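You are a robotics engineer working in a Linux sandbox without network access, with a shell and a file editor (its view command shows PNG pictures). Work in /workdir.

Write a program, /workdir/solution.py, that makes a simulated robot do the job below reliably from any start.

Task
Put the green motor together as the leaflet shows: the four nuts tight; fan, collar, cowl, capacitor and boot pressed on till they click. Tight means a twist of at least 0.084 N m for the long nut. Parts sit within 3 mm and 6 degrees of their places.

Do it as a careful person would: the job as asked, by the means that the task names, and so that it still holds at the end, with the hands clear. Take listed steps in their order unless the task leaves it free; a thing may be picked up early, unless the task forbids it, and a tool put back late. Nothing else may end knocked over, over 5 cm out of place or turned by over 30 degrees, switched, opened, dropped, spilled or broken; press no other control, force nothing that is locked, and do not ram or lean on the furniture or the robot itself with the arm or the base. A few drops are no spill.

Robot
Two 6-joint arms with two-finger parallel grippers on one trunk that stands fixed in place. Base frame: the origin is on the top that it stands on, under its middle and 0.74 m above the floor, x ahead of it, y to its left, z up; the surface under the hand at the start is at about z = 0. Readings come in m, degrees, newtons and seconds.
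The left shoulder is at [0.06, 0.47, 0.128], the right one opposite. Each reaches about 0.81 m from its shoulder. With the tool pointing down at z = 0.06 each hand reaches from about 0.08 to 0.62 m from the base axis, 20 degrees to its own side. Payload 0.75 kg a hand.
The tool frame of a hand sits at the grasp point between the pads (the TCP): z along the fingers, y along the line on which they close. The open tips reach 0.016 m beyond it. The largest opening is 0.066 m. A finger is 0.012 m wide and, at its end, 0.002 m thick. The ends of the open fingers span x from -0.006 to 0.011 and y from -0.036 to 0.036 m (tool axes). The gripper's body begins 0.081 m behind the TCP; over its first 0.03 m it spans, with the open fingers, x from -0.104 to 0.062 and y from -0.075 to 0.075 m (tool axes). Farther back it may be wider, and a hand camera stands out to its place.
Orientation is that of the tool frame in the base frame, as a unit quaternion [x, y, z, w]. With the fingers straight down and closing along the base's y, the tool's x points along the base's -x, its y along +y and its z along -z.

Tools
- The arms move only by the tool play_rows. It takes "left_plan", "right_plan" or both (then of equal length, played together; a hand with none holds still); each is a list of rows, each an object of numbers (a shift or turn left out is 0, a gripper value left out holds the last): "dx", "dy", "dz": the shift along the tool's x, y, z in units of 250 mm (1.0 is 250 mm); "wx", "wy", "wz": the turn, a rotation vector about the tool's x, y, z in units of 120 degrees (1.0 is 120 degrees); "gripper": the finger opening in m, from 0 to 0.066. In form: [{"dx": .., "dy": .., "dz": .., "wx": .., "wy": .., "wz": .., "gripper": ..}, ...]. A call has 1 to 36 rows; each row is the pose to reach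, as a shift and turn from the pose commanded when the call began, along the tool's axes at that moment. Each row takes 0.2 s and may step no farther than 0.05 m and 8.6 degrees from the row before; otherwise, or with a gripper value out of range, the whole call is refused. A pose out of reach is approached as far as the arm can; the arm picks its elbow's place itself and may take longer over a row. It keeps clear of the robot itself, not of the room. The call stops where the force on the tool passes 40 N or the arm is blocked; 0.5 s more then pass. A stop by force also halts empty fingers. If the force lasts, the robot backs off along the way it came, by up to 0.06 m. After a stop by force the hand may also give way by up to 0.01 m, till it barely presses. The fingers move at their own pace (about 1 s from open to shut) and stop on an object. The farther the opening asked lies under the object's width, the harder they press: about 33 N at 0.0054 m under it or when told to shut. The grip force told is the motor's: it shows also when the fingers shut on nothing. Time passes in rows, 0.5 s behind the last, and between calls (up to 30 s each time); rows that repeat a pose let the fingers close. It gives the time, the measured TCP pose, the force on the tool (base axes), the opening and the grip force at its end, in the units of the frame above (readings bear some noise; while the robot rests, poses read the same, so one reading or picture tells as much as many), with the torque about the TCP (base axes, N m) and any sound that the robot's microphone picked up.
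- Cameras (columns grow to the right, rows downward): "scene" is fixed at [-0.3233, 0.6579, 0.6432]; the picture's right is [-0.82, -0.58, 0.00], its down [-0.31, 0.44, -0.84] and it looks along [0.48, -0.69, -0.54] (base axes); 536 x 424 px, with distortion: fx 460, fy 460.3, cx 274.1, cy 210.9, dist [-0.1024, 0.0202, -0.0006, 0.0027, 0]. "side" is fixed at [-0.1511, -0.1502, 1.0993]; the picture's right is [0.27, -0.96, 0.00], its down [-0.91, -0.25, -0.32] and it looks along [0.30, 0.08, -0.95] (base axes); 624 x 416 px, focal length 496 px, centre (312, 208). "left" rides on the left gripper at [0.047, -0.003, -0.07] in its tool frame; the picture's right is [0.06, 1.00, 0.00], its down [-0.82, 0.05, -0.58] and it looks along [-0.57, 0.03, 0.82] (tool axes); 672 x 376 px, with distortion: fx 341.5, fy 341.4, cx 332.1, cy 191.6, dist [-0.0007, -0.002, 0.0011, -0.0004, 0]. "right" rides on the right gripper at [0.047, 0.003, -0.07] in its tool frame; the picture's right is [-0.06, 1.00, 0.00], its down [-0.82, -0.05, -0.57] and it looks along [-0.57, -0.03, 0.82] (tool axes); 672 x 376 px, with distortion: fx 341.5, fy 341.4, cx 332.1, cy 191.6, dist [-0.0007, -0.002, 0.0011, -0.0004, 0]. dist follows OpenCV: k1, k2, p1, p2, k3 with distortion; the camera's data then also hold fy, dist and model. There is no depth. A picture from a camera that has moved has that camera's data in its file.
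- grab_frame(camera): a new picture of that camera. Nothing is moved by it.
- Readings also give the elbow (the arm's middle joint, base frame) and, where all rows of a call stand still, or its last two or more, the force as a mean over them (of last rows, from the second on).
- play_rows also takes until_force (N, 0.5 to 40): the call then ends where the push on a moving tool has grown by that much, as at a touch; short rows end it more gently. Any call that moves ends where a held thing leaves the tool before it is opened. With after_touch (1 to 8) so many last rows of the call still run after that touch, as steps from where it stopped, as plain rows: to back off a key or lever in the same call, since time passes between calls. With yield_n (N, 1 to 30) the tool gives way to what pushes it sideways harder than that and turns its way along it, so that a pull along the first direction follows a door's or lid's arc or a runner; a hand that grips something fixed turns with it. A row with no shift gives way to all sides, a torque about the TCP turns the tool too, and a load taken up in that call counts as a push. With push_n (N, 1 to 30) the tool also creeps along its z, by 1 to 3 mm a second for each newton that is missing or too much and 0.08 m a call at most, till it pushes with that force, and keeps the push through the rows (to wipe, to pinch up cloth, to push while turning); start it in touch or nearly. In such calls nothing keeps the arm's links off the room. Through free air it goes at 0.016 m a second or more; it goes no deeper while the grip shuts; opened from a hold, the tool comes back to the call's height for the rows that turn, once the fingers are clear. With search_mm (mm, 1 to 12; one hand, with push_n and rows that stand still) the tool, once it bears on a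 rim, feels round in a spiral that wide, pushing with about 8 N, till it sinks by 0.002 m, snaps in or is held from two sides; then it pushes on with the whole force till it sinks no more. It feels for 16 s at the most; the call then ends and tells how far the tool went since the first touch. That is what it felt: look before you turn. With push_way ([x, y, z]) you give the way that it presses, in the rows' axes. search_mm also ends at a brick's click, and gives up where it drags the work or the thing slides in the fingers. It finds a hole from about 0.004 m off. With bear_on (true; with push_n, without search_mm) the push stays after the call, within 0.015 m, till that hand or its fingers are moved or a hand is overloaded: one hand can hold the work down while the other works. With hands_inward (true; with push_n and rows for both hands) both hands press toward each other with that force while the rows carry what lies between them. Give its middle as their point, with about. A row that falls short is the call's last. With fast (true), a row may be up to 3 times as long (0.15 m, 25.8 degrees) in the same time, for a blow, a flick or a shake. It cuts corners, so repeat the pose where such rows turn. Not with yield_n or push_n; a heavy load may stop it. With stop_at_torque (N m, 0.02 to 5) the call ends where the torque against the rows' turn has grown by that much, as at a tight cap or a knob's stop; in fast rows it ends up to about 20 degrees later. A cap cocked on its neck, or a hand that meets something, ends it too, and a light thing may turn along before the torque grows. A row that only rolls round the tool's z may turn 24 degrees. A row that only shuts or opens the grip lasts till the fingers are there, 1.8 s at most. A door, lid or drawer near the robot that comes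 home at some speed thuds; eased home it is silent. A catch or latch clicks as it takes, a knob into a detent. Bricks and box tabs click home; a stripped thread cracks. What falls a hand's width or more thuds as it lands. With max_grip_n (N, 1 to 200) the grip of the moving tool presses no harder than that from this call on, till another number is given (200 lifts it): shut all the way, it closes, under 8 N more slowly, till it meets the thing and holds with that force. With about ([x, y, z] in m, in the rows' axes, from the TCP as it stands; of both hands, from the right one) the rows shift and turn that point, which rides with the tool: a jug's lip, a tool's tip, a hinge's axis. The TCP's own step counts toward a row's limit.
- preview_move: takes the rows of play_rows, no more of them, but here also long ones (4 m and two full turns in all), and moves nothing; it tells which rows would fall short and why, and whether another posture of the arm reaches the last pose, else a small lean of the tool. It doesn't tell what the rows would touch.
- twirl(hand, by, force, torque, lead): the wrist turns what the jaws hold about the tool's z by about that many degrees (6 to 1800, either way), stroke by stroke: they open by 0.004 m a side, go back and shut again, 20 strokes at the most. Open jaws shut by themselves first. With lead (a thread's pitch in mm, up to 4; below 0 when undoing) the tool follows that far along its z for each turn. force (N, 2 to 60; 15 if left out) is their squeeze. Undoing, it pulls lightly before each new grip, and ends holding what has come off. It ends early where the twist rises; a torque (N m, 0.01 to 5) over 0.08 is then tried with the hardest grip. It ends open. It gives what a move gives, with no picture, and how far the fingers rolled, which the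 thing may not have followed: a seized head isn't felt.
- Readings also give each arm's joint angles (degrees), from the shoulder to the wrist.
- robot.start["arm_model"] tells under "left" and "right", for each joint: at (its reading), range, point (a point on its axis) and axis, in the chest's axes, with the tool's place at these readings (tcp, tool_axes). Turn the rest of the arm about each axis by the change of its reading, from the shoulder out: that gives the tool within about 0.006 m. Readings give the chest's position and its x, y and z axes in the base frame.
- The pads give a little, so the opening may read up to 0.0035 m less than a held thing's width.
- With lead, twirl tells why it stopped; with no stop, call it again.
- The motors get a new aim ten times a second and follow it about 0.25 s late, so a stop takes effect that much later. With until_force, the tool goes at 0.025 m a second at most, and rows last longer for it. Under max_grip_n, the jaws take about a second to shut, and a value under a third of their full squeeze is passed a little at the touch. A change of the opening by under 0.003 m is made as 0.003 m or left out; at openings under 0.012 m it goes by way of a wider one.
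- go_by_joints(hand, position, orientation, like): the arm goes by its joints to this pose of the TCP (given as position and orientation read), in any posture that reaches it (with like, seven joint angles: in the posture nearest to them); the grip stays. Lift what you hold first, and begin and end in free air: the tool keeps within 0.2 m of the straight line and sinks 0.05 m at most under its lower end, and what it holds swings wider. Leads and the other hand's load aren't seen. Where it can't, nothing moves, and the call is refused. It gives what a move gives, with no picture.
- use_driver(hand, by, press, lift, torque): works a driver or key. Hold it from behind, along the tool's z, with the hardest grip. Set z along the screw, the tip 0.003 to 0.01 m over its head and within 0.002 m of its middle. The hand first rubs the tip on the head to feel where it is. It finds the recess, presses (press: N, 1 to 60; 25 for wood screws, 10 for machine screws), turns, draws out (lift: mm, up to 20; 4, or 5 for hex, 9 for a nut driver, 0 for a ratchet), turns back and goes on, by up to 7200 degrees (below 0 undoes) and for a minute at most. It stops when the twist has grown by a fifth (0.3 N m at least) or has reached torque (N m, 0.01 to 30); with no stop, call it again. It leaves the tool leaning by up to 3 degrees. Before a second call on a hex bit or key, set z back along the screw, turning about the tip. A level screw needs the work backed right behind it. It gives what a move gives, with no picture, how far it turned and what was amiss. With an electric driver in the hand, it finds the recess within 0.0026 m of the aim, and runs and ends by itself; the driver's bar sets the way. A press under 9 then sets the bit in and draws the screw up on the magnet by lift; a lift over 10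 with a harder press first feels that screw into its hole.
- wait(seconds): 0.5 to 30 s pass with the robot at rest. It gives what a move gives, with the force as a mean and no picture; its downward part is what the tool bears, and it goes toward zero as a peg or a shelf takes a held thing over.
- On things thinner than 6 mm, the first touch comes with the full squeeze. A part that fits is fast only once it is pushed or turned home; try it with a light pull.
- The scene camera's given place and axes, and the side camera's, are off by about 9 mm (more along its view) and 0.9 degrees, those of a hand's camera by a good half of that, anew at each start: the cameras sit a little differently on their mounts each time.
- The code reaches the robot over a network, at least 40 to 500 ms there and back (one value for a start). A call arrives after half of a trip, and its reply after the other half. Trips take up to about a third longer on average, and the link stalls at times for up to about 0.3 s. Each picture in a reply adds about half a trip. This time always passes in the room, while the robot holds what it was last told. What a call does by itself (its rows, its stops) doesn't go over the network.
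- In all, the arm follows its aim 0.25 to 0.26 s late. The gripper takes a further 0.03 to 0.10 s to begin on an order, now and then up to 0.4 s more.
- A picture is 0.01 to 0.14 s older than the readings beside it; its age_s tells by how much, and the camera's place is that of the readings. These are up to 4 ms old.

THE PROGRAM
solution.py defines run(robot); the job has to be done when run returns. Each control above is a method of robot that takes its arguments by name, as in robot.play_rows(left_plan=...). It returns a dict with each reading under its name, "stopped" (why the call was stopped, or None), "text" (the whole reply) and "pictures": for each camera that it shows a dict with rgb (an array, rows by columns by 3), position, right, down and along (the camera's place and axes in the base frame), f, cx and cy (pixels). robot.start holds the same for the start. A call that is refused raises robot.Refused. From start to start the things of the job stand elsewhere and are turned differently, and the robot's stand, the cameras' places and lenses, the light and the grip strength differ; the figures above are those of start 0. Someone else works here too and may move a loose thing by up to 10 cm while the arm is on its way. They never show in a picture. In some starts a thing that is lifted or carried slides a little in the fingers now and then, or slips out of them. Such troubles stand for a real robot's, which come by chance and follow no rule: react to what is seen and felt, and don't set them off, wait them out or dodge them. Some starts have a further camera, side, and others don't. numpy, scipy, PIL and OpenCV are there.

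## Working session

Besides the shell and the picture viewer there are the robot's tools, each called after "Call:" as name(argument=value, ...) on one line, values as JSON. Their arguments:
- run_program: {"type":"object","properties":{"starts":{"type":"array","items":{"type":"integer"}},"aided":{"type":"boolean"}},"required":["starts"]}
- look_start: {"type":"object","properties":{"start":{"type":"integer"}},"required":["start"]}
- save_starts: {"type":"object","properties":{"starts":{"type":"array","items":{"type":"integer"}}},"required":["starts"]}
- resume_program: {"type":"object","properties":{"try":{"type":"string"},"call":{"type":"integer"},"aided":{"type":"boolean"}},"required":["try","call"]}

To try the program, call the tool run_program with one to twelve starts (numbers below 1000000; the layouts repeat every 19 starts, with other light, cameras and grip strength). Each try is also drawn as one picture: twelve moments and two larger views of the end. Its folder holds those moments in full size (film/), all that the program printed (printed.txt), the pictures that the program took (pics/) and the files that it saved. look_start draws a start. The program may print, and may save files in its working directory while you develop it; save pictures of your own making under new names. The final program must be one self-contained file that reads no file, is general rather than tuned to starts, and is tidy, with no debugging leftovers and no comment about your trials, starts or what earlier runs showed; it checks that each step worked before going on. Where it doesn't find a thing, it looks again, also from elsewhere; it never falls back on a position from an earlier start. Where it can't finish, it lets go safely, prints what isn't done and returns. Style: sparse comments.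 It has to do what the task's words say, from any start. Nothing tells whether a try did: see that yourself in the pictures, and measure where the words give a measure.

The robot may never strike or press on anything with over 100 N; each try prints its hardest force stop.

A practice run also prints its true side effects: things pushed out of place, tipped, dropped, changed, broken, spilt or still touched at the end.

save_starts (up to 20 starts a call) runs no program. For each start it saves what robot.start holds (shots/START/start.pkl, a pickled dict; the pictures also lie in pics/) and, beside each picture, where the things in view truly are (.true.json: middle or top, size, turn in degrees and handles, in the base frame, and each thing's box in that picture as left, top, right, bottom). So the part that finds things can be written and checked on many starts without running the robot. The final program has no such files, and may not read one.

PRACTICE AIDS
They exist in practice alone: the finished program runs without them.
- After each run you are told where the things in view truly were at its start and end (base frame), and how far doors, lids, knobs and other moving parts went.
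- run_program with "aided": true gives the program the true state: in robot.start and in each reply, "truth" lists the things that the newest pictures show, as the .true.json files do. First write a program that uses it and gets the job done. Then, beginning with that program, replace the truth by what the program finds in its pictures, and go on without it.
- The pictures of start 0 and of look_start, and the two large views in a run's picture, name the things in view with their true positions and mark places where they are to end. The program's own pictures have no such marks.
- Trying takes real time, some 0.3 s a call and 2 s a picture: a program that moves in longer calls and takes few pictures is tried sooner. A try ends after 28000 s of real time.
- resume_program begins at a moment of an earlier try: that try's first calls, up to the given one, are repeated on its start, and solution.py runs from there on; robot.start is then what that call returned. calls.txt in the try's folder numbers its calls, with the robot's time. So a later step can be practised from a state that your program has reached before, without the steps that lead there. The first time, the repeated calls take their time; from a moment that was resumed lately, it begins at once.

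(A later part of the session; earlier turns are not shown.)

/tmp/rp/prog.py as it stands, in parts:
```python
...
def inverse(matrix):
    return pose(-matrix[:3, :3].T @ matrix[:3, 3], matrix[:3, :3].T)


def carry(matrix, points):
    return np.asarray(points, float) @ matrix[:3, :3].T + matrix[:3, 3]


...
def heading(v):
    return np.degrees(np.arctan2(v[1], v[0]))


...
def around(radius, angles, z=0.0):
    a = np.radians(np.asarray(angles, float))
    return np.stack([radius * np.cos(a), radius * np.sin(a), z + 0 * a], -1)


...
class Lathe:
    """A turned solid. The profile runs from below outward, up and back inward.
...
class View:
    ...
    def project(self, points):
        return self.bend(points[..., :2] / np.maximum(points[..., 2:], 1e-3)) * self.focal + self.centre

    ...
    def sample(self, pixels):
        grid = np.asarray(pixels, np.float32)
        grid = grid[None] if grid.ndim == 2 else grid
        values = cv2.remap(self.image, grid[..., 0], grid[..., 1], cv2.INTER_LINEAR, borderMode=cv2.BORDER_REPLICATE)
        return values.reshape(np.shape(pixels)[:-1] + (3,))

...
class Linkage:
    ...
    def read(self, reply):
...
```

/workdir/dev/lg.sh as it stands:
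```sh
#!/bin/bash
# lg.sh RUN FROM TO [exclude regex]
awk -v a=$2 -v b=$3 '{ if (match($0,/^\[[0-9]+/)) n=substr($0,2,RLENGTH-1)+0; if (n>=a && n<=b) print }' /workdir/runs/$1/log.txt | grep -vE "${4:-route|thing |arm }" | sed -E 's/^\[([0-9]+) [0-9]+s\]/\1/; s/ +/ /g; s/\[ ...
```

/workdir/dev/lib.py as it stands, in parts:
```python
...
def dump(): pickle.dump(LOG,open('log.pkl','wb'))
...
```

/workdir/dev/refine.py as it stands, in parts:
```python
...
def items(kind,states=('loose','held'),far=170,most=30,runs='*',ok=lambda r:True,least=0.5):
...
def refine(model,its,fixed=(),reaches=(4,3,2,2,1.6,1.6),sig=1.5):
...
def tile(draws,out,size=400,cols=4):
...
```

View /workdir/v/a.png

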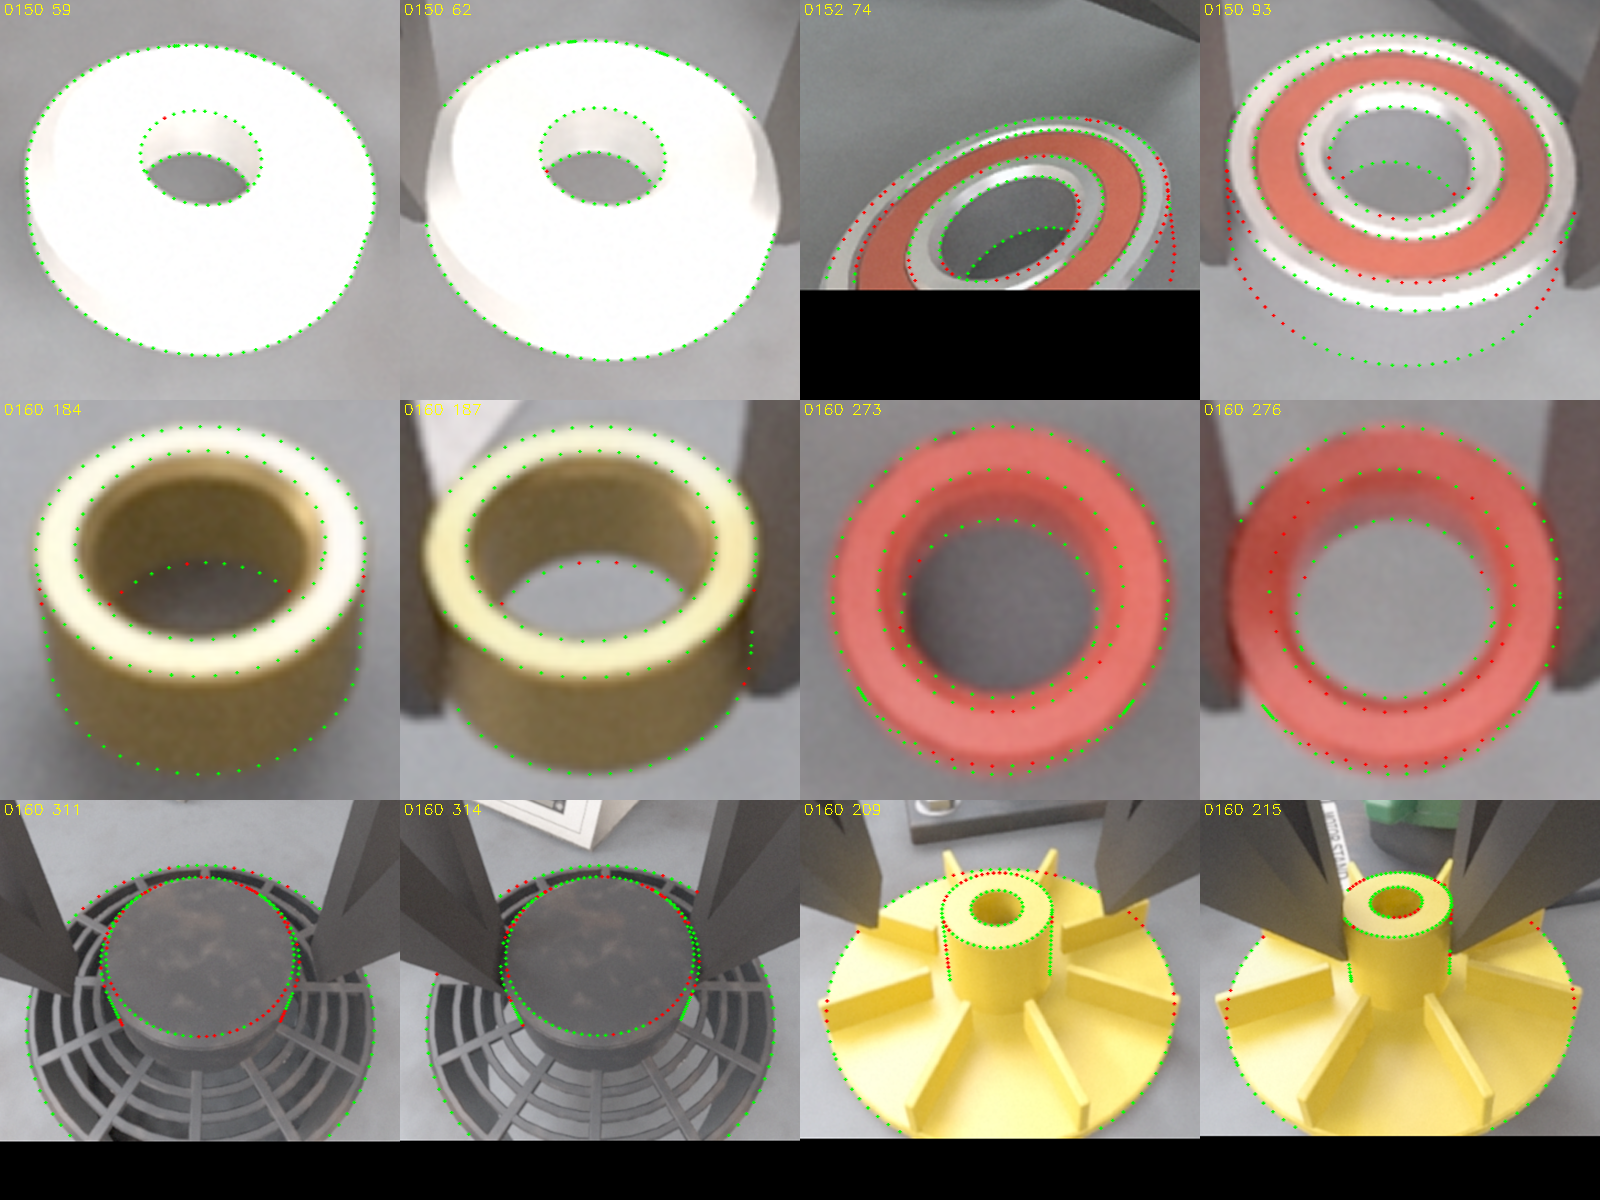

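```bash
cd /workdir; cat > /tmp/r1.py <<'EOF'
exec(open('/workdir/dev/refine.py').read())
its=items('cowl',('held',),far=260,least=0.4)
v=its[0][0]; pl=v.r['place']; eye=inverse(pl)[:3,3]; a0=heading(eye); print(v.r['n'],eye)
rs=np.arange(20,46,0.5); prof=[np.median(v.sample(v.project(carry(pl,around(r,a0+np.arange(-30,30),50.3)))).mean(-1)) for r in rs]
print(' '.join('%.1f:%d'%(r,p) for r,p in zip(rs,prof)))
def cowl(R=44.2,z1=49,r2=43,z2=50.3,r3=41.6,k=22,kz=66.7,kr=20.5,H=68.5,a=26.5,b=31.5,c=36.5,w=0.8,t=1.5): 
    return [Lathe((42.5, 0), (R, 0), (R, z1), (r2, z2), (r3, z2,S), (r3, z2-t)),Lathe((0, 48), (k, 48), (k, kz,S), (kr, H), (0, H)),Lathe((0, 45), (42, 45), (42, 46), (0, 46), seen=False)]+[Lathe((r-w,z2-t),(r+w,z2-t),(r+w,z2),(r-w,z2)) for r in (a,b,c)]
pickle.dump(0,open('/tmp/x','wb'))
import sys
if len(sys.argv)>1:
    cowl.__defaults__=cowl.__defaults__[:9]+tuple(map(float,sys.argv[1:4]))+cowl.__defaults__[12:]
    d=refine(cowl,items('cowl',far=260,least=0.4),('H',),reaches=(3,2,2,1.6,1.6,1.6))
    h=[x for x in d if x[0].r['state']=='held']; l=[x for x in d if x[0].r['state']!='held']
    tile([h[0],h[8],l[0]],'/workdir/v/a.png',600,3)
EOF
export OMP_NUM_THREADS=1 OPENBLAS_NUM_THREADS=1; timeout 500 python /tmp/r1.py 2>&1 | tail
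```

```text
314 [-34.85 -28.5  137.25]
20.0:47 20.5:47 21.0:47 21.5:50 22.0:59 22.5:72 23.0:75 23.5:75 24.0:76 24.5:75 25.0:70 25.5:66 26.0:73 26.5:72 27.0:70 27.5:73 28.0:83 28.5:83 29.0:84 29.5:84 30.0:75 30.5:69 31.0:79 31.5:78 32.0:71 32.5:83 33.0:94 33.5:95 34.0:96 34.5:97 35.0:89 35.5:77 36.0:81 36.5:81 37.0:81 37.5:88 38.0:88 38.5:90 39.0:91 39.5:89 40.0:89 40.5:91 41.0:89 41.5:88 42.0:88 42.5:88 43.0:87 43.5:88 44.0:90 44.5:88 45.0:87 45.5:88
```

```bash
cd /workdir; export OMP_NUM_THREADS=1 OPENBLAS_NUM_THREADS=1; timeout 500 python /tmp/r1.py 26.3 31.3 36.3 2>&1 | tail -1
```

```text
R=44.69(0.06), z1=47.92(0.08), r2=43.00(1.50), z2=49.34(0.07), r3=42.33(0.06), k=22.41(0.03), kz=65.47(0.06), kr=20.05(0.05), a=26.78(0.04), b=31.83(0.04), c=36.84(0.05), w=0.81(0.01), t=1.96(0.07) | hits loose 0.45 (11) held 0.49 (15)
```

View /workdir/v/a.png

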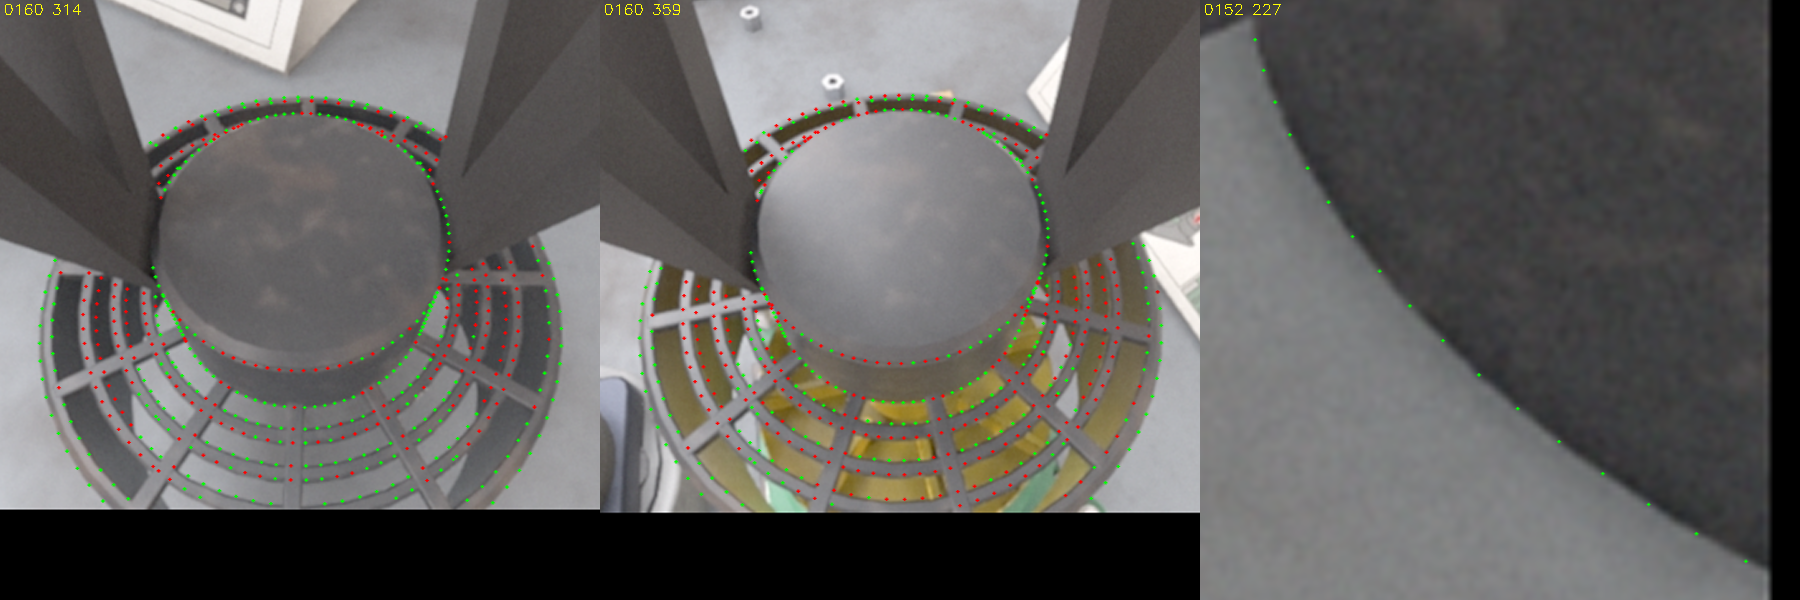

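```bash
cd /workdir; cat > /tmp/r1.py <<'EOF'
exec(open('/workdir/dev/refine.py').read())
its=items('cowl',far=300,least=0.4,most=36)
def cowl(R=44.1,z1=49,r2=43,z2=50.3,k=22,kz=66.7,kr=20.5,H=68.5,kb=48): 
    return [Lathe((42.5, 0), (R, 0), (R, z1), (r2, z2), (0, z2),(0,z2-1),(42.5,z2-1)),Lathe((0, 48), (k, 48), (k, kz), (kr, H), (0, H))]
refine(cowl,its,('H','r2','z2','kb'),reaches=(3,2,2,1.6,1.6,1.6))
def cowl(R=44.1,z1=49,r2=43,z2=50.3,k=22,kz=66.7,kr=20.5,H=68.5,kb=48,r3=41.8): 
    return [Lathe((42.5, 0), (R, 0), (R, z1), (r2, z2), (r3, z2,S),(r3,z2-5),(0,z2-5),(0,z2-6),(42.5,z2-6)),Lathe((0, kb), (k, kb), (k, kz), (kr, H), (0, H))]
d=refine(cowl,its,('H','r2'),reaches=(3,2,2,1.6,1.6,1.6))
h=[x for x in d if x[0].r['state']=='held']; l=sorted([x for x in d if x[0].r['state']!='held'],key=lambda x:-len(x[1]))
tile([h[0],h[8],h[-1],l[0]],'/workdir/v/a.png',450,4)
EOF
export OMP_NUM_THREADS=1 OPENBLAS_NUM_THREADS=1; timeout 500 python /tmp/r1.py 2>&1 | tail
```

```text
R=44.10(0.06), z1=49.55(0.08), k=22.10(0.03), kz=67.01(0.05), kr=20.98(0.03) | hits loose 0.81 (11) held 0.70 (15)
R=43.89(0.03), z1=50.06(0.07), z2=50.86(0.05), k=21.93(0.01), kz=67.39(0.05), kr=21.12(0.04), kb=49.36(0.07), r3=41.68(0.03) | hits loose 0.80 (11) held 0.70 (15)
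```

View /workdir/v/a.png

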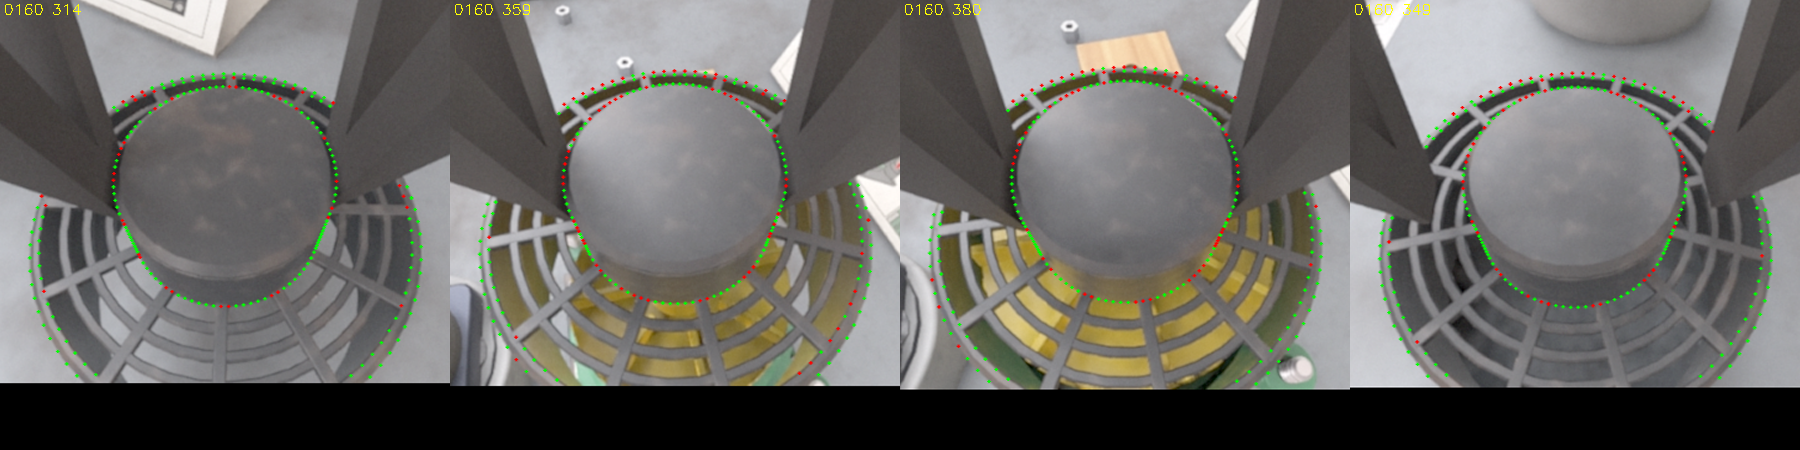

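```bash
cd /workdir; dev/lg.sh 016_start0 244 267 'route|settle|truth' 170; grep -E "collar" runs/015_start0/log.txt | head -5 | cut -c1-200; for s in 0 1 2 7; do grep -cE "seek" runs/015_start$s/log.txt; grep -E "^\[[0-9]{1,2} .*seek" runs/015_start$s/log.txt | cut -c1-100; done
```

```text
244 view 244 right fan 0.68/0.7/1.0 s17 | block 0.83/0.5/0.9 | nut 0.81/0.9/1.0
244 placed fan [0.18 -0.4 148.45 -1.37 1.1 -90.01]
244 ===== collar cpu 20 real 541
245 reply preview_move {'right hand would fall short': "row 2 (row 2: the arm would meet the robot's body; short by 0.093 m and 1.0 degrees; no clear posture reaches the 
246 reply preview_move {'right hand would fall short': "row 2 (row 2: the arm would meet the robot's body; short by 0.034 m and 0.0 degrees; no clear posture reaches the 
247 reply preview_move {'right hand would fall short': "row 2 (row 2: the arm would meet the robot's body; short by 0.032 m and 0.0 degrees; no clear posture reaches the 
248 reply preview_move {'right hand would fall short': "row 2 (row 2: the arm would meet the robot's body; short by 0.093 m and 1.0 degrees; no clear posture reaches the 
249 reply preview_move {'right hand would fall short': "row 2 (row 2: the arm would meet the robot's body; short by 0.091 m and 2.0 degrees; no clear posture reaches the 
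250 reply preview_move {'right hand would fall short': "row 2 (row 2: the arm would meet the robot's body; short by 0.094 m and 1.0 degrees; no clear posture reaches the 
251 reply preview_move {'right hand would fall short': "row 2 (row 2: the arm would meet the robot's body; short by 0.094 m and 1.0 degrees; no clear posture reaches the 
252 reply preview_move {'right hand would fall short': "row 2 (row 2: the arm would meet the robot's body; short by 0.094 m and 1.0 degrees; no clear posture reaches the 
253 reply preview_move {'right hand would fall short': "row 2 (row 2: the arm would meet the robot's body; short by 0.094 m and 1.0 degrees; no clear posture reaches the 
254 reply preview_move {'right hand would fall short': "row 2 (row 2: the arm would meet the robot's body; short by 0.095 m and 1.0 degrees; no clear posture reaches the 
255 reply preview_move {'right hand would fall short': "row 2 (row 2: the arm would meet the robot's body; short by 0.094 m and 1.0 degrees; no clear posture reaches the 
256 reply preview_move {'right hand would fall short': "row 2 (row 2: the arm would meet the robot's body; short by 0.088 m and 1.0 degrees; no clear posture reaches the 
257 reply preview_move {'right hand would fall short': "row 2 (row 2: the arm would meet the robot's body; short by 0.089 m and 1.0 degrees; no clear posture reaches the 
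258 reply preview_move {'right hand would fall short': "row 2 (row 2: the arm would meet the robot's body; short by 0.092 m and 1.0 degrees; no clear posture reaches the 
259 reply preview_move {'right hand would fall short': "row 2 (row 2: the arm would meet the robot's body; short by 0.095 m and 1.0 degrees; no clear posture reaches the 
260 reply preview_move {'right hand would fall short': "row 2 (row 2: the arm would meet the robot's body; short by 0.089 m and 2.0 degrees; no clear posture reaches the 
261 reply preview_move {'right hand would fall short': "row 2 (row 2: the arm would meet the robot's body; short by 0.089 m and 2.0 degrees; no clear posture reaches the 
262 reply preview_move {'right hand would fall short': "row 2 (row 2: the arm would meet the robot's body; short by 0.096 m and 1.0 degrees; no clear posture reaches the 
263 reply preview_move {'right hand would fall short': "row 2 (row 2: the arm would meet the robot's body; short by 0.096 m and 1.0 degrees; no clear posture reaches the 
264 reply preview_move {'right hand would fall short': "row 2 (row 2: the arm would meet the robot's body; short by 0.092 m and 2.0 degrees; no clear posture reaches the 
265 reply preview_move {'right hand would fall short': "row 2 (row 2: the arm would meet the robot's body; short by 0.097 m and 1.0 degrees; no clear posture reaches the 
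267 plan collar right 7.41 [11.28 -348.77 0.] tilt 20.0 [111.16 -8.85 148.29 0.48 60.56 0.89]
[26 45s] found collar [   6.34 -346.63] 0.7 0.83
[28 63s]   thing collar loose  [   7.01 -349.68    0.  ] yaw -0.0 lean 0.0 [1.53 1.29 0.1 ]
1
[26 45s] seek ['end shield'] left [ 35.69 332.03 215.  ] 330.52
2
[26 50s] seek ['slinger'] left [ 72.2  330.53 215.  ] 273.69
[53 114s] seek ['slinger'] left [ 89.2  136.27 215.  ] 1523.53
1
[54 114s] seek ['slinger'] left [ 89.1  136.27 215.  ] 1892.85
4
[26 50s] seek ['end shield', 'capacitor'] left [108.08 338.34 215.  ] 350.49
[28 72s] seek ['capacitor'] left [ 13.31 204.   215.  ] 243.66
[30 79s] seek ['capacitor'] right [  35.89 -332.23  215.  ] 232.05
[32 85s] seek ['capacitor'] right [ 108.08 -338.54  215.  ] 138.9
```

```bash
cd /workdir; ls; wc -l src/*.py dev/*.py; ls runs
```

```text
__pycache__
dev
pics
runs
shots
solution.py
src
start0
v
   177 src/a_base.py
   160 src/b_shapes.py
   129 src/c_parts.py
   254 src/d_view.py
   258 src/e_world.py
   296 src/f_arm.py
   255 src/g_scene.py
   233 src/h_hand.py
   247 src/i_job.py
    81 src/z_dev.py
    53 dev/ba.py
    44 dev/ba2.py
    12 dev/build.py
    24 dev/cam.py
    11 dev/crop.py
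     8 dev/crops.py
    16 dev/e1.py
    36 dev/e2.py
    40 dev/e3.py
    32 dev/e4.py
     6 dev/ed.py
    83 dev/fake.py
    58 dev/fing.py
     5 dev/fing2.py
    14 dev/harvest.py
    23 dev/jlog.py
    28 dev/kfit.py
    42 dev/kin.py
    24 dev/lagfit.py
    87 dev/lib.py
    45 dev/lib0.py
    40 dev/load.py
    13 dev/mont.py
    18 dev/ortho.py
     7 dev/oz.py
     9 dev/p1.py
    20 dev/p2.py
    51 dev/refine.py
    27 dev/replay.py
    37 dev/s1.py
    17 dev/s2.py
    10 dev/s3.py
    15 dev/s4.py
    13 dev/s5.py
    46 dev/shape.py
    17 dev/stiff.py
    14 dev/t.py
    23 dev/tab.py
    16 dev/tri.py
    32 dev/x1.py
    54 dev/x2.py
    43 dev/x3.py
     7 dev/x4.py
    12 dev/zoom.py
  3322 total
002_start1
003_start0
004_start0
005_start0
005_start14
005_start2
005_start7
006_start0
006_start14
007_start0
007_start1
007_start2
007_start7
008_start1
009_start0
009_start2
010_start0
010_start2
011_start0
012_start0
013_start0
014_start0
015_start0
015_start1
015_start2
015_start7
016_start0
```

```bash
cd /workdir; cat src/a_base.py src/b_shapes.py src/c_parts.py
```

```text
"""Puts the green motor together with two arms and their hand cameras.

Lengths are in mm and angles in degrees; poses are 4 x 4 matrices in the base frame.
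"""
import copy
import heapq
import itertools
from contextlib import contextmanager
from functools import cached_property, lru_cache

import cv2
import numpy as np
from scipy.spatial import ConvexHull, cKDTree
from scipy.spatial.transform import Rotation

cv2.setNumThreads(1)
norm = np.linalg.norm
UP = np.array([0.0, 0.0, 1.0])
SIDES = ("left", "right")


class Trouble(Exception):
    """A step that could not be done."""


# ---------------------------------------------------------------- geometry

def unit(v):
    v = np.asarray(v, float)
    return v / np.maximum(norm(v, axis=-1, keepdims=True), 1e-12)


def turn(vector):
    return cv2.Rodrigues(np.radians(np.asarray(vector, float)))[0]


def turn_of(matrix):
    return np.degrees(Rotation.from_matrix(matrix).as_rotvec())


def rx(angle):
    c, s = np.cos(np.radians(angle)), np.sin(np.radians(angle))
    return np.array([[1, 0, 0], [0, c, -s], [0, s, c]])


def ry(angle):
    c, s = np.cos(np.radians(angle)), np.sin(np.radians(angle))
    return np.array([[c, 0, s], [0, 1, 0], [-s, 0, c]])


def rz(angle):
    c, s = np.cos(np.radians(angle)), np.sin(np.radians(angle))
    return np.array([[c, -s, 0], [s, c, 0], [0, 0, 1]])


def pose(place=(0, 0, 0), axes=None):
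    matrix = np.eye(4)
    matrix[:3, 3] = place
    if axes is not None:
        matrix[:3, :3] = axes
    return matrix


def inverse(matrix):
    return pose(-matrix[:3, :3].T @ matrix[:3, 3], matrix[:3, :3].T)


def carry(matrix, points):
    return np.asarray(points, float) @ matrix[:3, :3].T + matrix[:3, 3]


def shifted(matrix, by):
    return pose(matrix[:3, 3] + by, matrix[:3, :3])


def nudged(matrix, step):
    """The pose after a shift and a turn, both in its own axes."""
    return matrix @ pose(step[:3], turn(step[3:]))


def step_between(start, end):
    relative = inverse(start) @ end
    return np.r_[relative[:3, 3], turn_of(relative[:3, :3])]


def cross_matrix(v):
    return np.array([[0, -v[2], v[1]], [v[2], 0, -v[0]], [-v[1], v[0], 0]])


def transfer(matrix):
    """Maps a small step in a frame's axes to the same motion in its parent's axes."""
    axes = matrix[:3, :3]
    out = np.zeros((6, 6))
    out[:3, :3] = out[3:, 3:] = axes
    out[:3, 3:] = np.radians(cross_matrix(matrix[:3, 3]) @ axes)
    return out


def heading(v):
    return np.degrees(np.arctan2(v[1], v[0]))


def wrap(angle, period=360.0):
    return (angle + period / 2) % period - period / 2


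def lean_of(matrix):
    return np.degrees(np.arccos(np.clip(matrix[2, 2], -1, 1)))


def around(radius, angles, z=0.0):
    a = np.radians(np.asarray(angles, float))
    return np.stack([radius * np.cos(a), radius * np.sin(a), z + 0 * a], -1)


# ---------------------------------------------------------------- kinematics

UPPER_ARM = np.array([59.55, 0.0, 300.0])
FOREARM = 300.0
HAND = 199.7
LIMITS = np.array([[-175, 175], [-104, 70], [2, 178], [-175, 175], [-105, 126], [-175, 175.0]])
TOOL_AXES = np.array([[0.0, 0, 1], [0, 1, 0], [-1, 0, 0]])
DOWN = np.diag([-1.0, 1.0, -1.0])


class Chain:
    """The joints of one arm."""

    def __init__(self, shoulder, mirrored):
        self.shoulder = np.asarray(shoulder, float)
        self.sign = -1.0 if mirrored else 1.0

    def frames(self, q):
        m = self.sign
        waist = rz(m * q[0])
        elbow = self.shoulder + waist @ ry(q[1]) @ UPPER_ARM
        forearm = waist @ ry(q[1] + q[2] - 90)
        wrist = elbow + FOREARM * forearm[:, 0]
        hand = forearm @ rx(m * q[3]) @ ry(q[4])
        tool = pose(wrist + HAND * hand[:, 0], hand @ rx(m * q[5]) @ TOOL_AXES)
        points = np.array([self.shoulder, self.shoulder, elbow, wrist, wrist, wrist])
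        axes = np.array([m * UP, waist[:, 1], waist[:, 1], m * forearm[:, 0], hand[:, 1], m * hand[:, 0]])
        return tool, points, axes

    def tool(self, q):
        return self.frames(q)[0]

    def jacobian(self, q):
        """Shift and turn of the tool, in base axes, for one degree of each joint."""
        tool, points, axes = self.frames(q)
        return np.hstack([np.radians(np.cross(axes, tool[:3, 3] - points)), axes]).T

    def moments(self, q, load=0.0):
        """What gravity asks of each joint, in N m, with that many kg in the hand."""
        tool, points, axes = self.frames(q)
        out = np.zeros(6)
        for mass, place, count in ((0.9, points[2], 2), (1.1, points[3], 3), (0.5 + load, tool[:3, 3], 6)):
            lever = place - points[:count]
            out[:count] += 9.81e-3 * mass * (lever[:, 0] * axes[:count, 1] - lever[:, 1] * axes[:count, 0])
        return out

    def joints(self, tool):
        """Elbow-up joint angles for a pose; beyond its reach the arm is just stretched."""
        wrist = tool[:3, 3] - HAND * tool[:3, 2] - self.shoulder
        upper = norm(UPPER_ARM)
        span = np.clip(norm(wrist), 20.0, upper + FOREARM - 1e-6)
        rise = np.degrees(np.arctan2(wrist[2], norm(wrist[:2])))
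        a = np.degrees(np.arccos((upper ** 2 + span ** 2 - FOREARM ** 2) / (2 * upper * span)))
        b = np.degrees(np.arccos((FOREARM ** 2 + span ** 2 - upper ** 2) / (2 * FOREARM * span)))
        waist = heading(wrist)
        lift = 90 - rise - a - heading(UPPER_ARM[[2, 0]])
        rest = (rz(waist) @ ry(b - rise)).T @ tool[:3, :3] @ TOOL_AXES.T
        bend = np.degrees(np.arccos(np.clip(rest[0, 0], -1, 1)))
        twist = heading([-rest[2, 0], rest[1, 0]])
        roll = heading([rest[0, 2], rest[0, 1]])
        m = self.sign
        return np.array([m * waist, lift, b - rise - lift + 90, m * twist, bend, m * roll])


# ---------------------------------------------------------------- shapes

class Lathe:
    """A turned solid. The profile runs from below outward, up and back inward.

    Corners that carry a third value show as a line even where they are no outline.
    """

    def __init__(self, *profile, at=(0, 0), seen=True):
        self.at = np.array([at[0], at[1], 0.0])
        self.corners = np.array([p[:2] for p in profile], float)
        self.sharp = np.array([len(p) > 2 for p in profile])
        self.runs = np.roll(self.corners, -1, 0) - self.corners
        self.normals = unit(self.runs[:, ::-1] * [1, -1])
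        self.hull = np.vstack([around(r, range(0, 360, 15), z) for r, z in self.corners]) + self.at
        self.seen = seen

    def lines(self, eye, gap):
        """Points, tangents and outward directions of what the eye would see as lines."""
        eye = eye - self.at
        found = []
        for i, (r, z) in enumerate(self.corners):
            before, after = self.normals[i - 1], self.normals[i]
            if r > 0:
                angles = np.linspace(0, 360, int(np.clip(2 * np.pi * r / gap, 14, 90)), endpoint=False)
                out = around(1, angles)
                facing = [n[0] * (out @ eye - r) + n[1] * (eye[2] - z) > 0 for n in (before, after)]
                keep = facing[0] | facing[1] if self.sharp[i] else facing[0] ^ facing[1]
                middle = unit(before + after)
                found.append([(r * out + z * UP)[keep], around(1, angles + 90)[keep],
                              (middle[0] * out + middle[1] * UP)[keep]])
            length = norm(self.runs[i])
            if after[0] > 0.2 and length > 1.2 * gap:
                cosine = (r - after[1] * (eye[2] - z) / after[0]) / max(norm(eye[:2]), 1e-6)
                if abs(cosine) < 1:
                    count = int(min(length / gap, 24))
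                    along = self.corners[i] + np.outer((np.arange(count) + 0.5) / count, self.runs[i])
                    for way in (-1, 1):
                        out = around(1, heading(eye) + way * np.degrees(np.arccos(cosine)))
                        basis = np.array([out, UP])
                        found.append([along @ basis, np.tile(unit(self.runs[i]) @ basis, (count, 1)),
                                      np.tile(after @ basis, (count, 1))])
        points, tangents, outward = (np.vstack(column) for column in zip(*found))
        return points + self.at, tangents, outward

    def hides(self, points, eye):
        p, d = (points - self.at)[:, None], (eye - points)[:, None]
        (r, z), (dr, dz) = self.corners.T, self.runs.T
        dz = np.where(dz == 0, 1e-3, dz)
        u, v = (p[..., 2] - z) / dz, d[..., 2] / dz
        r0, r1 = r + u * dr, v * dr
        a = (d[..., :2] ** 2).sum(-1) - r1 ** 2
        b = (d[..., :2] * p[..., :2]).sum(-1) - r0 * r1
        square = b * b - a * ((p[..., :2] ** 2).sum(-1) - r0 ** 2)
        hit = np.zeros(square.shape, bool)
        for way in (-1, 1):
            t = (way * np.sqrt(np.abs(square)) - b) / np.where(a == 0, 1e-9, a)
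            hit |= (square > 0) & (t > 0) & (t < 1) & (np.abs(u + t * v - 0.5) <= 0.5)
        return hit.any(1)

    def skin(self, gap):
        rings = []
        for corner, run in zip(self.corners, self.runs):
            for share in np.linspace(0, 1, int(norm(run) / gap) + 1, endpoint=False):
                r, z = corner + share * run
                rings.append(around(r, np.linspace(0, 360, int(6.3 * r / gap) + 3, endpoint=False), z))
        return np.vstack(rings) + self.at


class Block:
    """A convex solid, given by its corners."""

    def __init__(self, corners, seen=True):
        hull = ConvexHull(np.asarray(corners, float))
        self.corners = hull.points[hull.vertices]
        self.faces = hull.points[hull.simplices]
        self.planes = np.unique(hull.equations.round(6), axis=0)
        share = np.linspace(0, 1, 12)[:, None, None, None]
        self.hull = (share * self.faces + (1 - share) * np.roll(self.faces, 1, 1)).reshape(-1, 3)
        self.edges = []
        for i, neighbours in enumerate(hull.neighbors):
            for k, j in enumerate(neighbours):
                if j > i and hull.equations[i, :3] @ hull.equations[j, :3] < 0.999:
                    ends = hull.points[np.delete(hull.simplices[i], k)]
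                    self.edges.append((ends, hull.equations[[i, j]]))
        self.seen = seen

    def lines(self, eye, gap):
        found = [[np.zeros((0, 3))] * 3]
        for (start, end), planes in self.edges:
            if (planes[:, :3] @ eye + planes[:, 3] > 0).any():
                count = int(min(norm(end - start) / gap, 24))
                share = (np.arange(count) + 1) / (count + 1)
                found.append([start + np.outer(share, end - start), np.tile(unit(end - start), (count, 1)),
                              np.tile(unit(planes[:, :3].sum(0)), (count, 1))])
        return tuple(np.vstack(column) for column in zip(*found))

    def hides(self, points, eye):
        height = points @ self.planes[:, :3].T + self.planes[:, 3]
        slope = (eye - points) @ self.planes[:, :3].T
        t = -height / np.where(slope == 0, 1e-9, slope)
        return np.where(slope < 0, t, 0).max(1).clip(0) < np.where(slope >= 0, t, 1).min(1).clip(None, 1)

    def skin(self, gap):
        points = []
        for a, b, c in self.faces:
            count = int(max(norm(a - b), norm(b - c), norm(c - a)) / gap) + 1
            u, v = np.triu_indices(count + 1)
            points.append(a + np.outer(v / count, b - a) + np.outer(u / count, c - b))
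        return np.vstack(points)

    def distance(self, points):
        return (self.planes[:, :3] @ points.T + self.planes[:, 3:]).max(0)


class Wire:
    """Straight lines that hide nothing."""
    seen = True

    def __init__(self, corners, pairs):
        share = np.linspace(0.08, 0.85, 12)
        self.points = np.vstack([corners[a] + np.outer(share, corners[b] - corners[a]) for a, b in pairs])
        self.tangents = np.repeat([unit(corners[b] - corners[a]) for a, b in pairs], len(share), 0)
        self.outward = unit(self.points - corners.mean(0))

    def lines(self, eye, gap):
        return self.points, self.tangents, self.outward

    def hides(self, points, eye):
        return np.zeros(len(points), bool)


def prism(corners, low, high, seen=True):
    return Block([(x, y, z) for x, y, *_ in corners for z in (low, high)], seen)


def box(half_x, half_y, low, high, seen=True):
    return prism([(a * half_x, b * half_y) for a in (-1, 1) for b in (-1, 1)], low, high, seen)


def outline(solids, eye, gap):
    """The lines of these solids that they do not hide themselves."""
    found = [s.lines(eye, gap) for s in solids if s.seen]
    points, tangents, outward = (np.vstack(column) for column in zip(*found))
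    keep = ~hidden(solids, points + 0.15 * outward, eye)
    return points[keep], tangents[keep], outward[keep]


def hidden(solids, points, eye):
    out = np.zeros(len(points), bool)
    for solid in solids:
        out |= solid.hides(points, eye)
    return out


def cloud(solids, gap):
    points = np.vstack([solid.skin(gap) for solid in solids])
    return points[np.unique(np.rint(points / (0.7 * gap)), axis=0, return_index=True)[1]]


# ---------------------------------------------------------------- the hand and the parts

SHARP = 1
PAD = 3.5
TIP = 16.0
STUD_RADIUS = 56.0
STUD_ANGLES = (45, 135, 225, 315)
STUD_TOP = 125.5
RIM_TOP = 105.5
CUP_RADIUS = 73.0
CUP_TOP = 73.3
CUP_FLOOR = 51.0
ROTOR_HOME = 14.0
SHAFT_TOP = 179.0


@lru_cache
def fingers(width):
    """What the two fingers fill at this opening, in the tool's frame."""
    blade = [(-1.6, 0, 16), (8.8, 0, 16), (-1.6, 2, 16), (8.8, 2, 16), (17, 4, -30), (17, 23.5, -30),
             (-20.2, 5.1, -35), (-20.2, 24, -35)]
    root = [(x, y, z) for x in (-22, 18) for y, z in ((5, -30), (24, -30), (42, -66), (42, -81), (5, -81))]
    return [Block([(x, way * (y + width / 2), z) for x, y, z in part]) for part in (blade, root) for way in (-1, 1)]


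def finger_edges(width):
    """Thin slices whose outlines are those of the fingers' ends."""
    face = [(8.8, 0, 16), (-1.6, 0, 16), (15.2, 18.4, -20), (-20.2, 5.1, -35)]
    return [Wire(np.array(face) * [1, way, 1] + [0, way * width / 2, 0], ((0, 1), (0, 2), (1, 3))) for way in (-1, 1)]


def cuboid(xs, ys, zs):
    return Block(list(itertools.product(xs, ys, zs)))


BODY = [cuboid((-34, 34), (-76, 76), (-130, -81)), cuboid((0, 70), (-26, 26), (-111, -62)),
        cuboid((-110, 0), (-36, 36), (-180, -84)), cuboid((-45, 62), (-55, 55), (-235, -110))]
MAST = [Lathe((0, 0), (50, 0), (50, 46), (43, 48), (43, 72), (35, 75), (35, 120), (0, 120)),
        Block([p + c for p in around(28, range(0, 360, 45)) for c in ([0, 0, 100], [-160, 0, 565])])]
PEDESTAL = [Lathe((0, 0), (105, 0), (105, 8), (70, 10), (70, 85), (58, 88), (58, 165), (0, 165))]


class Kind:
    """A sort of thing, with its origin under its middle.

    paint lists coloured bands as (colour, inner radius, outer radius, height); width is what the
    fingers close on, tips the height at which their ends do it, and period the turn after which
    it looks the same (0 if it is round).
    """

    def __init__(self, name, solids, paint, width=0.0, tips=0.0, period=0, mass=0.0, gap=6.0, pad=PAD, squeeze=200):
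        self.name, self.solids, self.paint, self.width, self.tips = name, solids, paint, width, tips
        self.period, self.mass, self.pad, self.squeeze = period, mass, pad, squeeze
        self.spots = [(colour, np.vstack([around(r, range(0, 360, 24), z) for r in np.linspace(inner, outer, 3)]))
                      for colour, inner, outer, z in paint]
        self.cloud = cloud(solids, gap)
        self.height = self.cloud[:, 2].max()
        self.radius = norm(self.cloud[:, :2], axis=1).max()
        self.middle = (self.cloud[:, 2].min() + self.height) / 2 * UP
        self.size = norm(self.cloud - self.middle, axis=1).max()


def ring(radius, height, edge=0.5, hole=5.2, mouth=0.7):
    return Lathe((hole, 0), (radius, 0), (radius, height - edge, SHARP), (radius - edge, height),
                 (hole + mouth, height, SHARP), (hole, height - mouth))


def lug(angle, start, half, low, high):
    corners = np.array([(x, y, 0) for x in (start, STUD_RADIUS - 2) for y in (-half, half)])
    return prism(corners @ rz(angle).T, low, high + 0.3, seen=False)


def housing_solids():
    solids = [Lathe((23.1, 30), (45.3, 30), (45.3, RIM_TOP, SHARP), (40.1, RIM_TOP, SHARP), (40.1, 94.8),
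                    (23.1, 94.8, SHARP)),
              Lathe((0, 6), (36, 6), (36, 28), (50, 28), (50, 99), (46, 99), (46, 92), (22, 92), (22, 34), (0, 34),
                    seen=False),
              Lathe((28, 94), (38, 94), (38, 104), (28, 104), seen=False),
              box(67.5, 67.5, 0, 6.2)]
    for angle in STUD_ANGLES:
        at = around(STUD_RADIUS, angle)
        solids.append(Lathe((0, RIM_TOP), (3, RIM_TOP), (3, STUD_TOP - 0.6), (2.4, STUD_TOP), (0, STUD_TOP), at=at))
        solids.append(Lathe((0, 28), (7, 28), (7, 38), (3, 38), (3, 97), (7, 97), (7, RIM_TOP), (0, RIM_TOP),
                            at=at, seen=False))
        solids.append(lug(angle, 43, 6.5, 97, RIM_TOP))
    return solids


def shield_solids():
    solids = [Lathe((13, 0), (44.9, 0), (44.9, 8.4, SHARP), (40.8, 8.4), (40.8, 12.8, SHARP), (39.8, 13.8),
                    (37, 13.8, SHARP), (37, 9), (18.8, 9), (18.8, 23.2, SHARP), (18, 24), (5.9, 24, SHARP),
                    (5.9, 18.2), (13, 18.2))]
    for angle in STUD_ANGLES:
        solids.append(Lathe((3.55, 0), (7.85, 0), (7.85, 8.3, SHARP), (7.35, 8.8), (3.55, 8.8, SHARP),
                            at=around(STUD_RADIUS, angle)))
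        solids.append(lug(angle, 42, 6.5, 0, 8.4))
    return solids


HOUSING = Kind("housing", housing_solids(), [("copper", 29, 36, 104), ("green", 41.5, 44, RIM_TOP)], period=90)
CUP = Kind("cup", [Lathe((0, 48.3), (18.8, 48.3), (18.8, CUP_TOP, SHARP), (15.7, CUP_TOP, SHARP), (15.7, CUP_FLOOR),
                         (0, CUP_FLOOR))], [])
BLOCK = Kind("block", [box(36, 36, 0, 29.5)], [("wood", 16, 33, 29.5)], period=90)
LEAFLET = Kind("leaflet", [Block([(x, y, z) for y in (-210, 210) for x, z in ((0, 0), (135, 265), (138, 263), (3, 0))]),
                           prism([(3, -210), (3, 210), (193, -210), (193, 210)], 0, 2)], [], gap=14)
ROTOR = Kind("rotor", [Lathe((0, 0), (5, 0), (5, 21), (13, 21), (13, 29), (7, 29), (7, 31), (19.7, 31),
                             (22.5, 36.5, SHARP), (22.5, 78.5, SHARP), (19.7, 84.3, SHARP), (7, 84.3),
                             (7, 91.5, SHARP), (5, 91.5), (5, 164), (4, 165), (0, 165))],
             [("grey", 9, 18, 84.3)], 10, 115, mass=0.8)
SLINGER = Kind("slinger", [Lathe((5.2, 0), (15, 0), (15, 6, SHARP), (13.2, 8), (5.2, 8, SHARP))], [("white", 8.3, 12, 8)], 30, 2)
BEARING = Kind("bearing", [Lathe((5.1, 0), (13, 0), (13, 8, SHARP), (10.8, 8, SHARP), (7.3, 8, SHARP),
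                                 (5.1, 8, SHARP))], [("pink", 8.3, 9.8, 8), ("grey", 11.8, 12.2, 8)], 26, 2)
SHIELD = Kind("end shield", shield_solids(), [("green", 8, 17, 24), ("green", 21, 35, 9)], 37.5, 15, period=90, mass=0.1)
NUT = Kind("nut", [prism(around(7.68, range(30, 390, 60)), 0, 14.2),
                   Lathe((3, 0), (3.5, 0), (3.5, 14.19), (3, 14.3, SHARP))], [("steel", 4.2, 5.6, 14)], 13, 6.5, period=60, pad=0.5)
SEAL = Kind("dust seal", [ring(10, 8, 0.8)], [("black", 6.5, 8.8, 8)], 20, 2, squeeze=4)
SPACER = Kind("spacer", [ring(8, 8, 0.4)], [("brass", 5.8, 7.4, 8)], 16, 2)
FAN = Kind("fan", [Lathe((5.2, 0), (37, 0), (37, 2.4), (10.8, 2.4), (10.8, 22, SHARP), (5.2, 22, SHARP))],
           [("yellow", 13, 34, 2.4)], 21.6, 13)
COLLAR = Kind("collar", [ring(8.5, 9, 0.5)], [("red", 6, 7.8, 9)], 17, 2.5)
COWL = Kind("cowl", [Lathe((42.5, 0), (44, 0), (44, 49.2, SHARP), (42.8, 50.3), (41.5, 50.3, SHARP), (41.5, 48.3)),
                     Lathe((0, 48), (21.6, 48), (21.6, 66.6, SHARP), (19.7, 68.5), (0, 68.5)),
                     Lathe((0, 47), (42, 47), (42, 49), (0, 49), seen=False)],
            [("black", 23, 41, 49.5)], 43, 57, mass=0.08)
CAPACITOR = Kind("capacitor", [Lathe((0, 0), (15, 0), (15, 54.3, SHARP), (13.3, 56), (0, 56))],
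                 [("white", 0, 12, 56)], 30, 42, mass=0.05)
BOOT = Kind("boot", [Lathe((0, 0), (18, 0), (18, 13.3, SHARP), (16.3, 15), (0, 15))], [("blue", 0, 15, 15)], 36, 5, squeeze=8)
```

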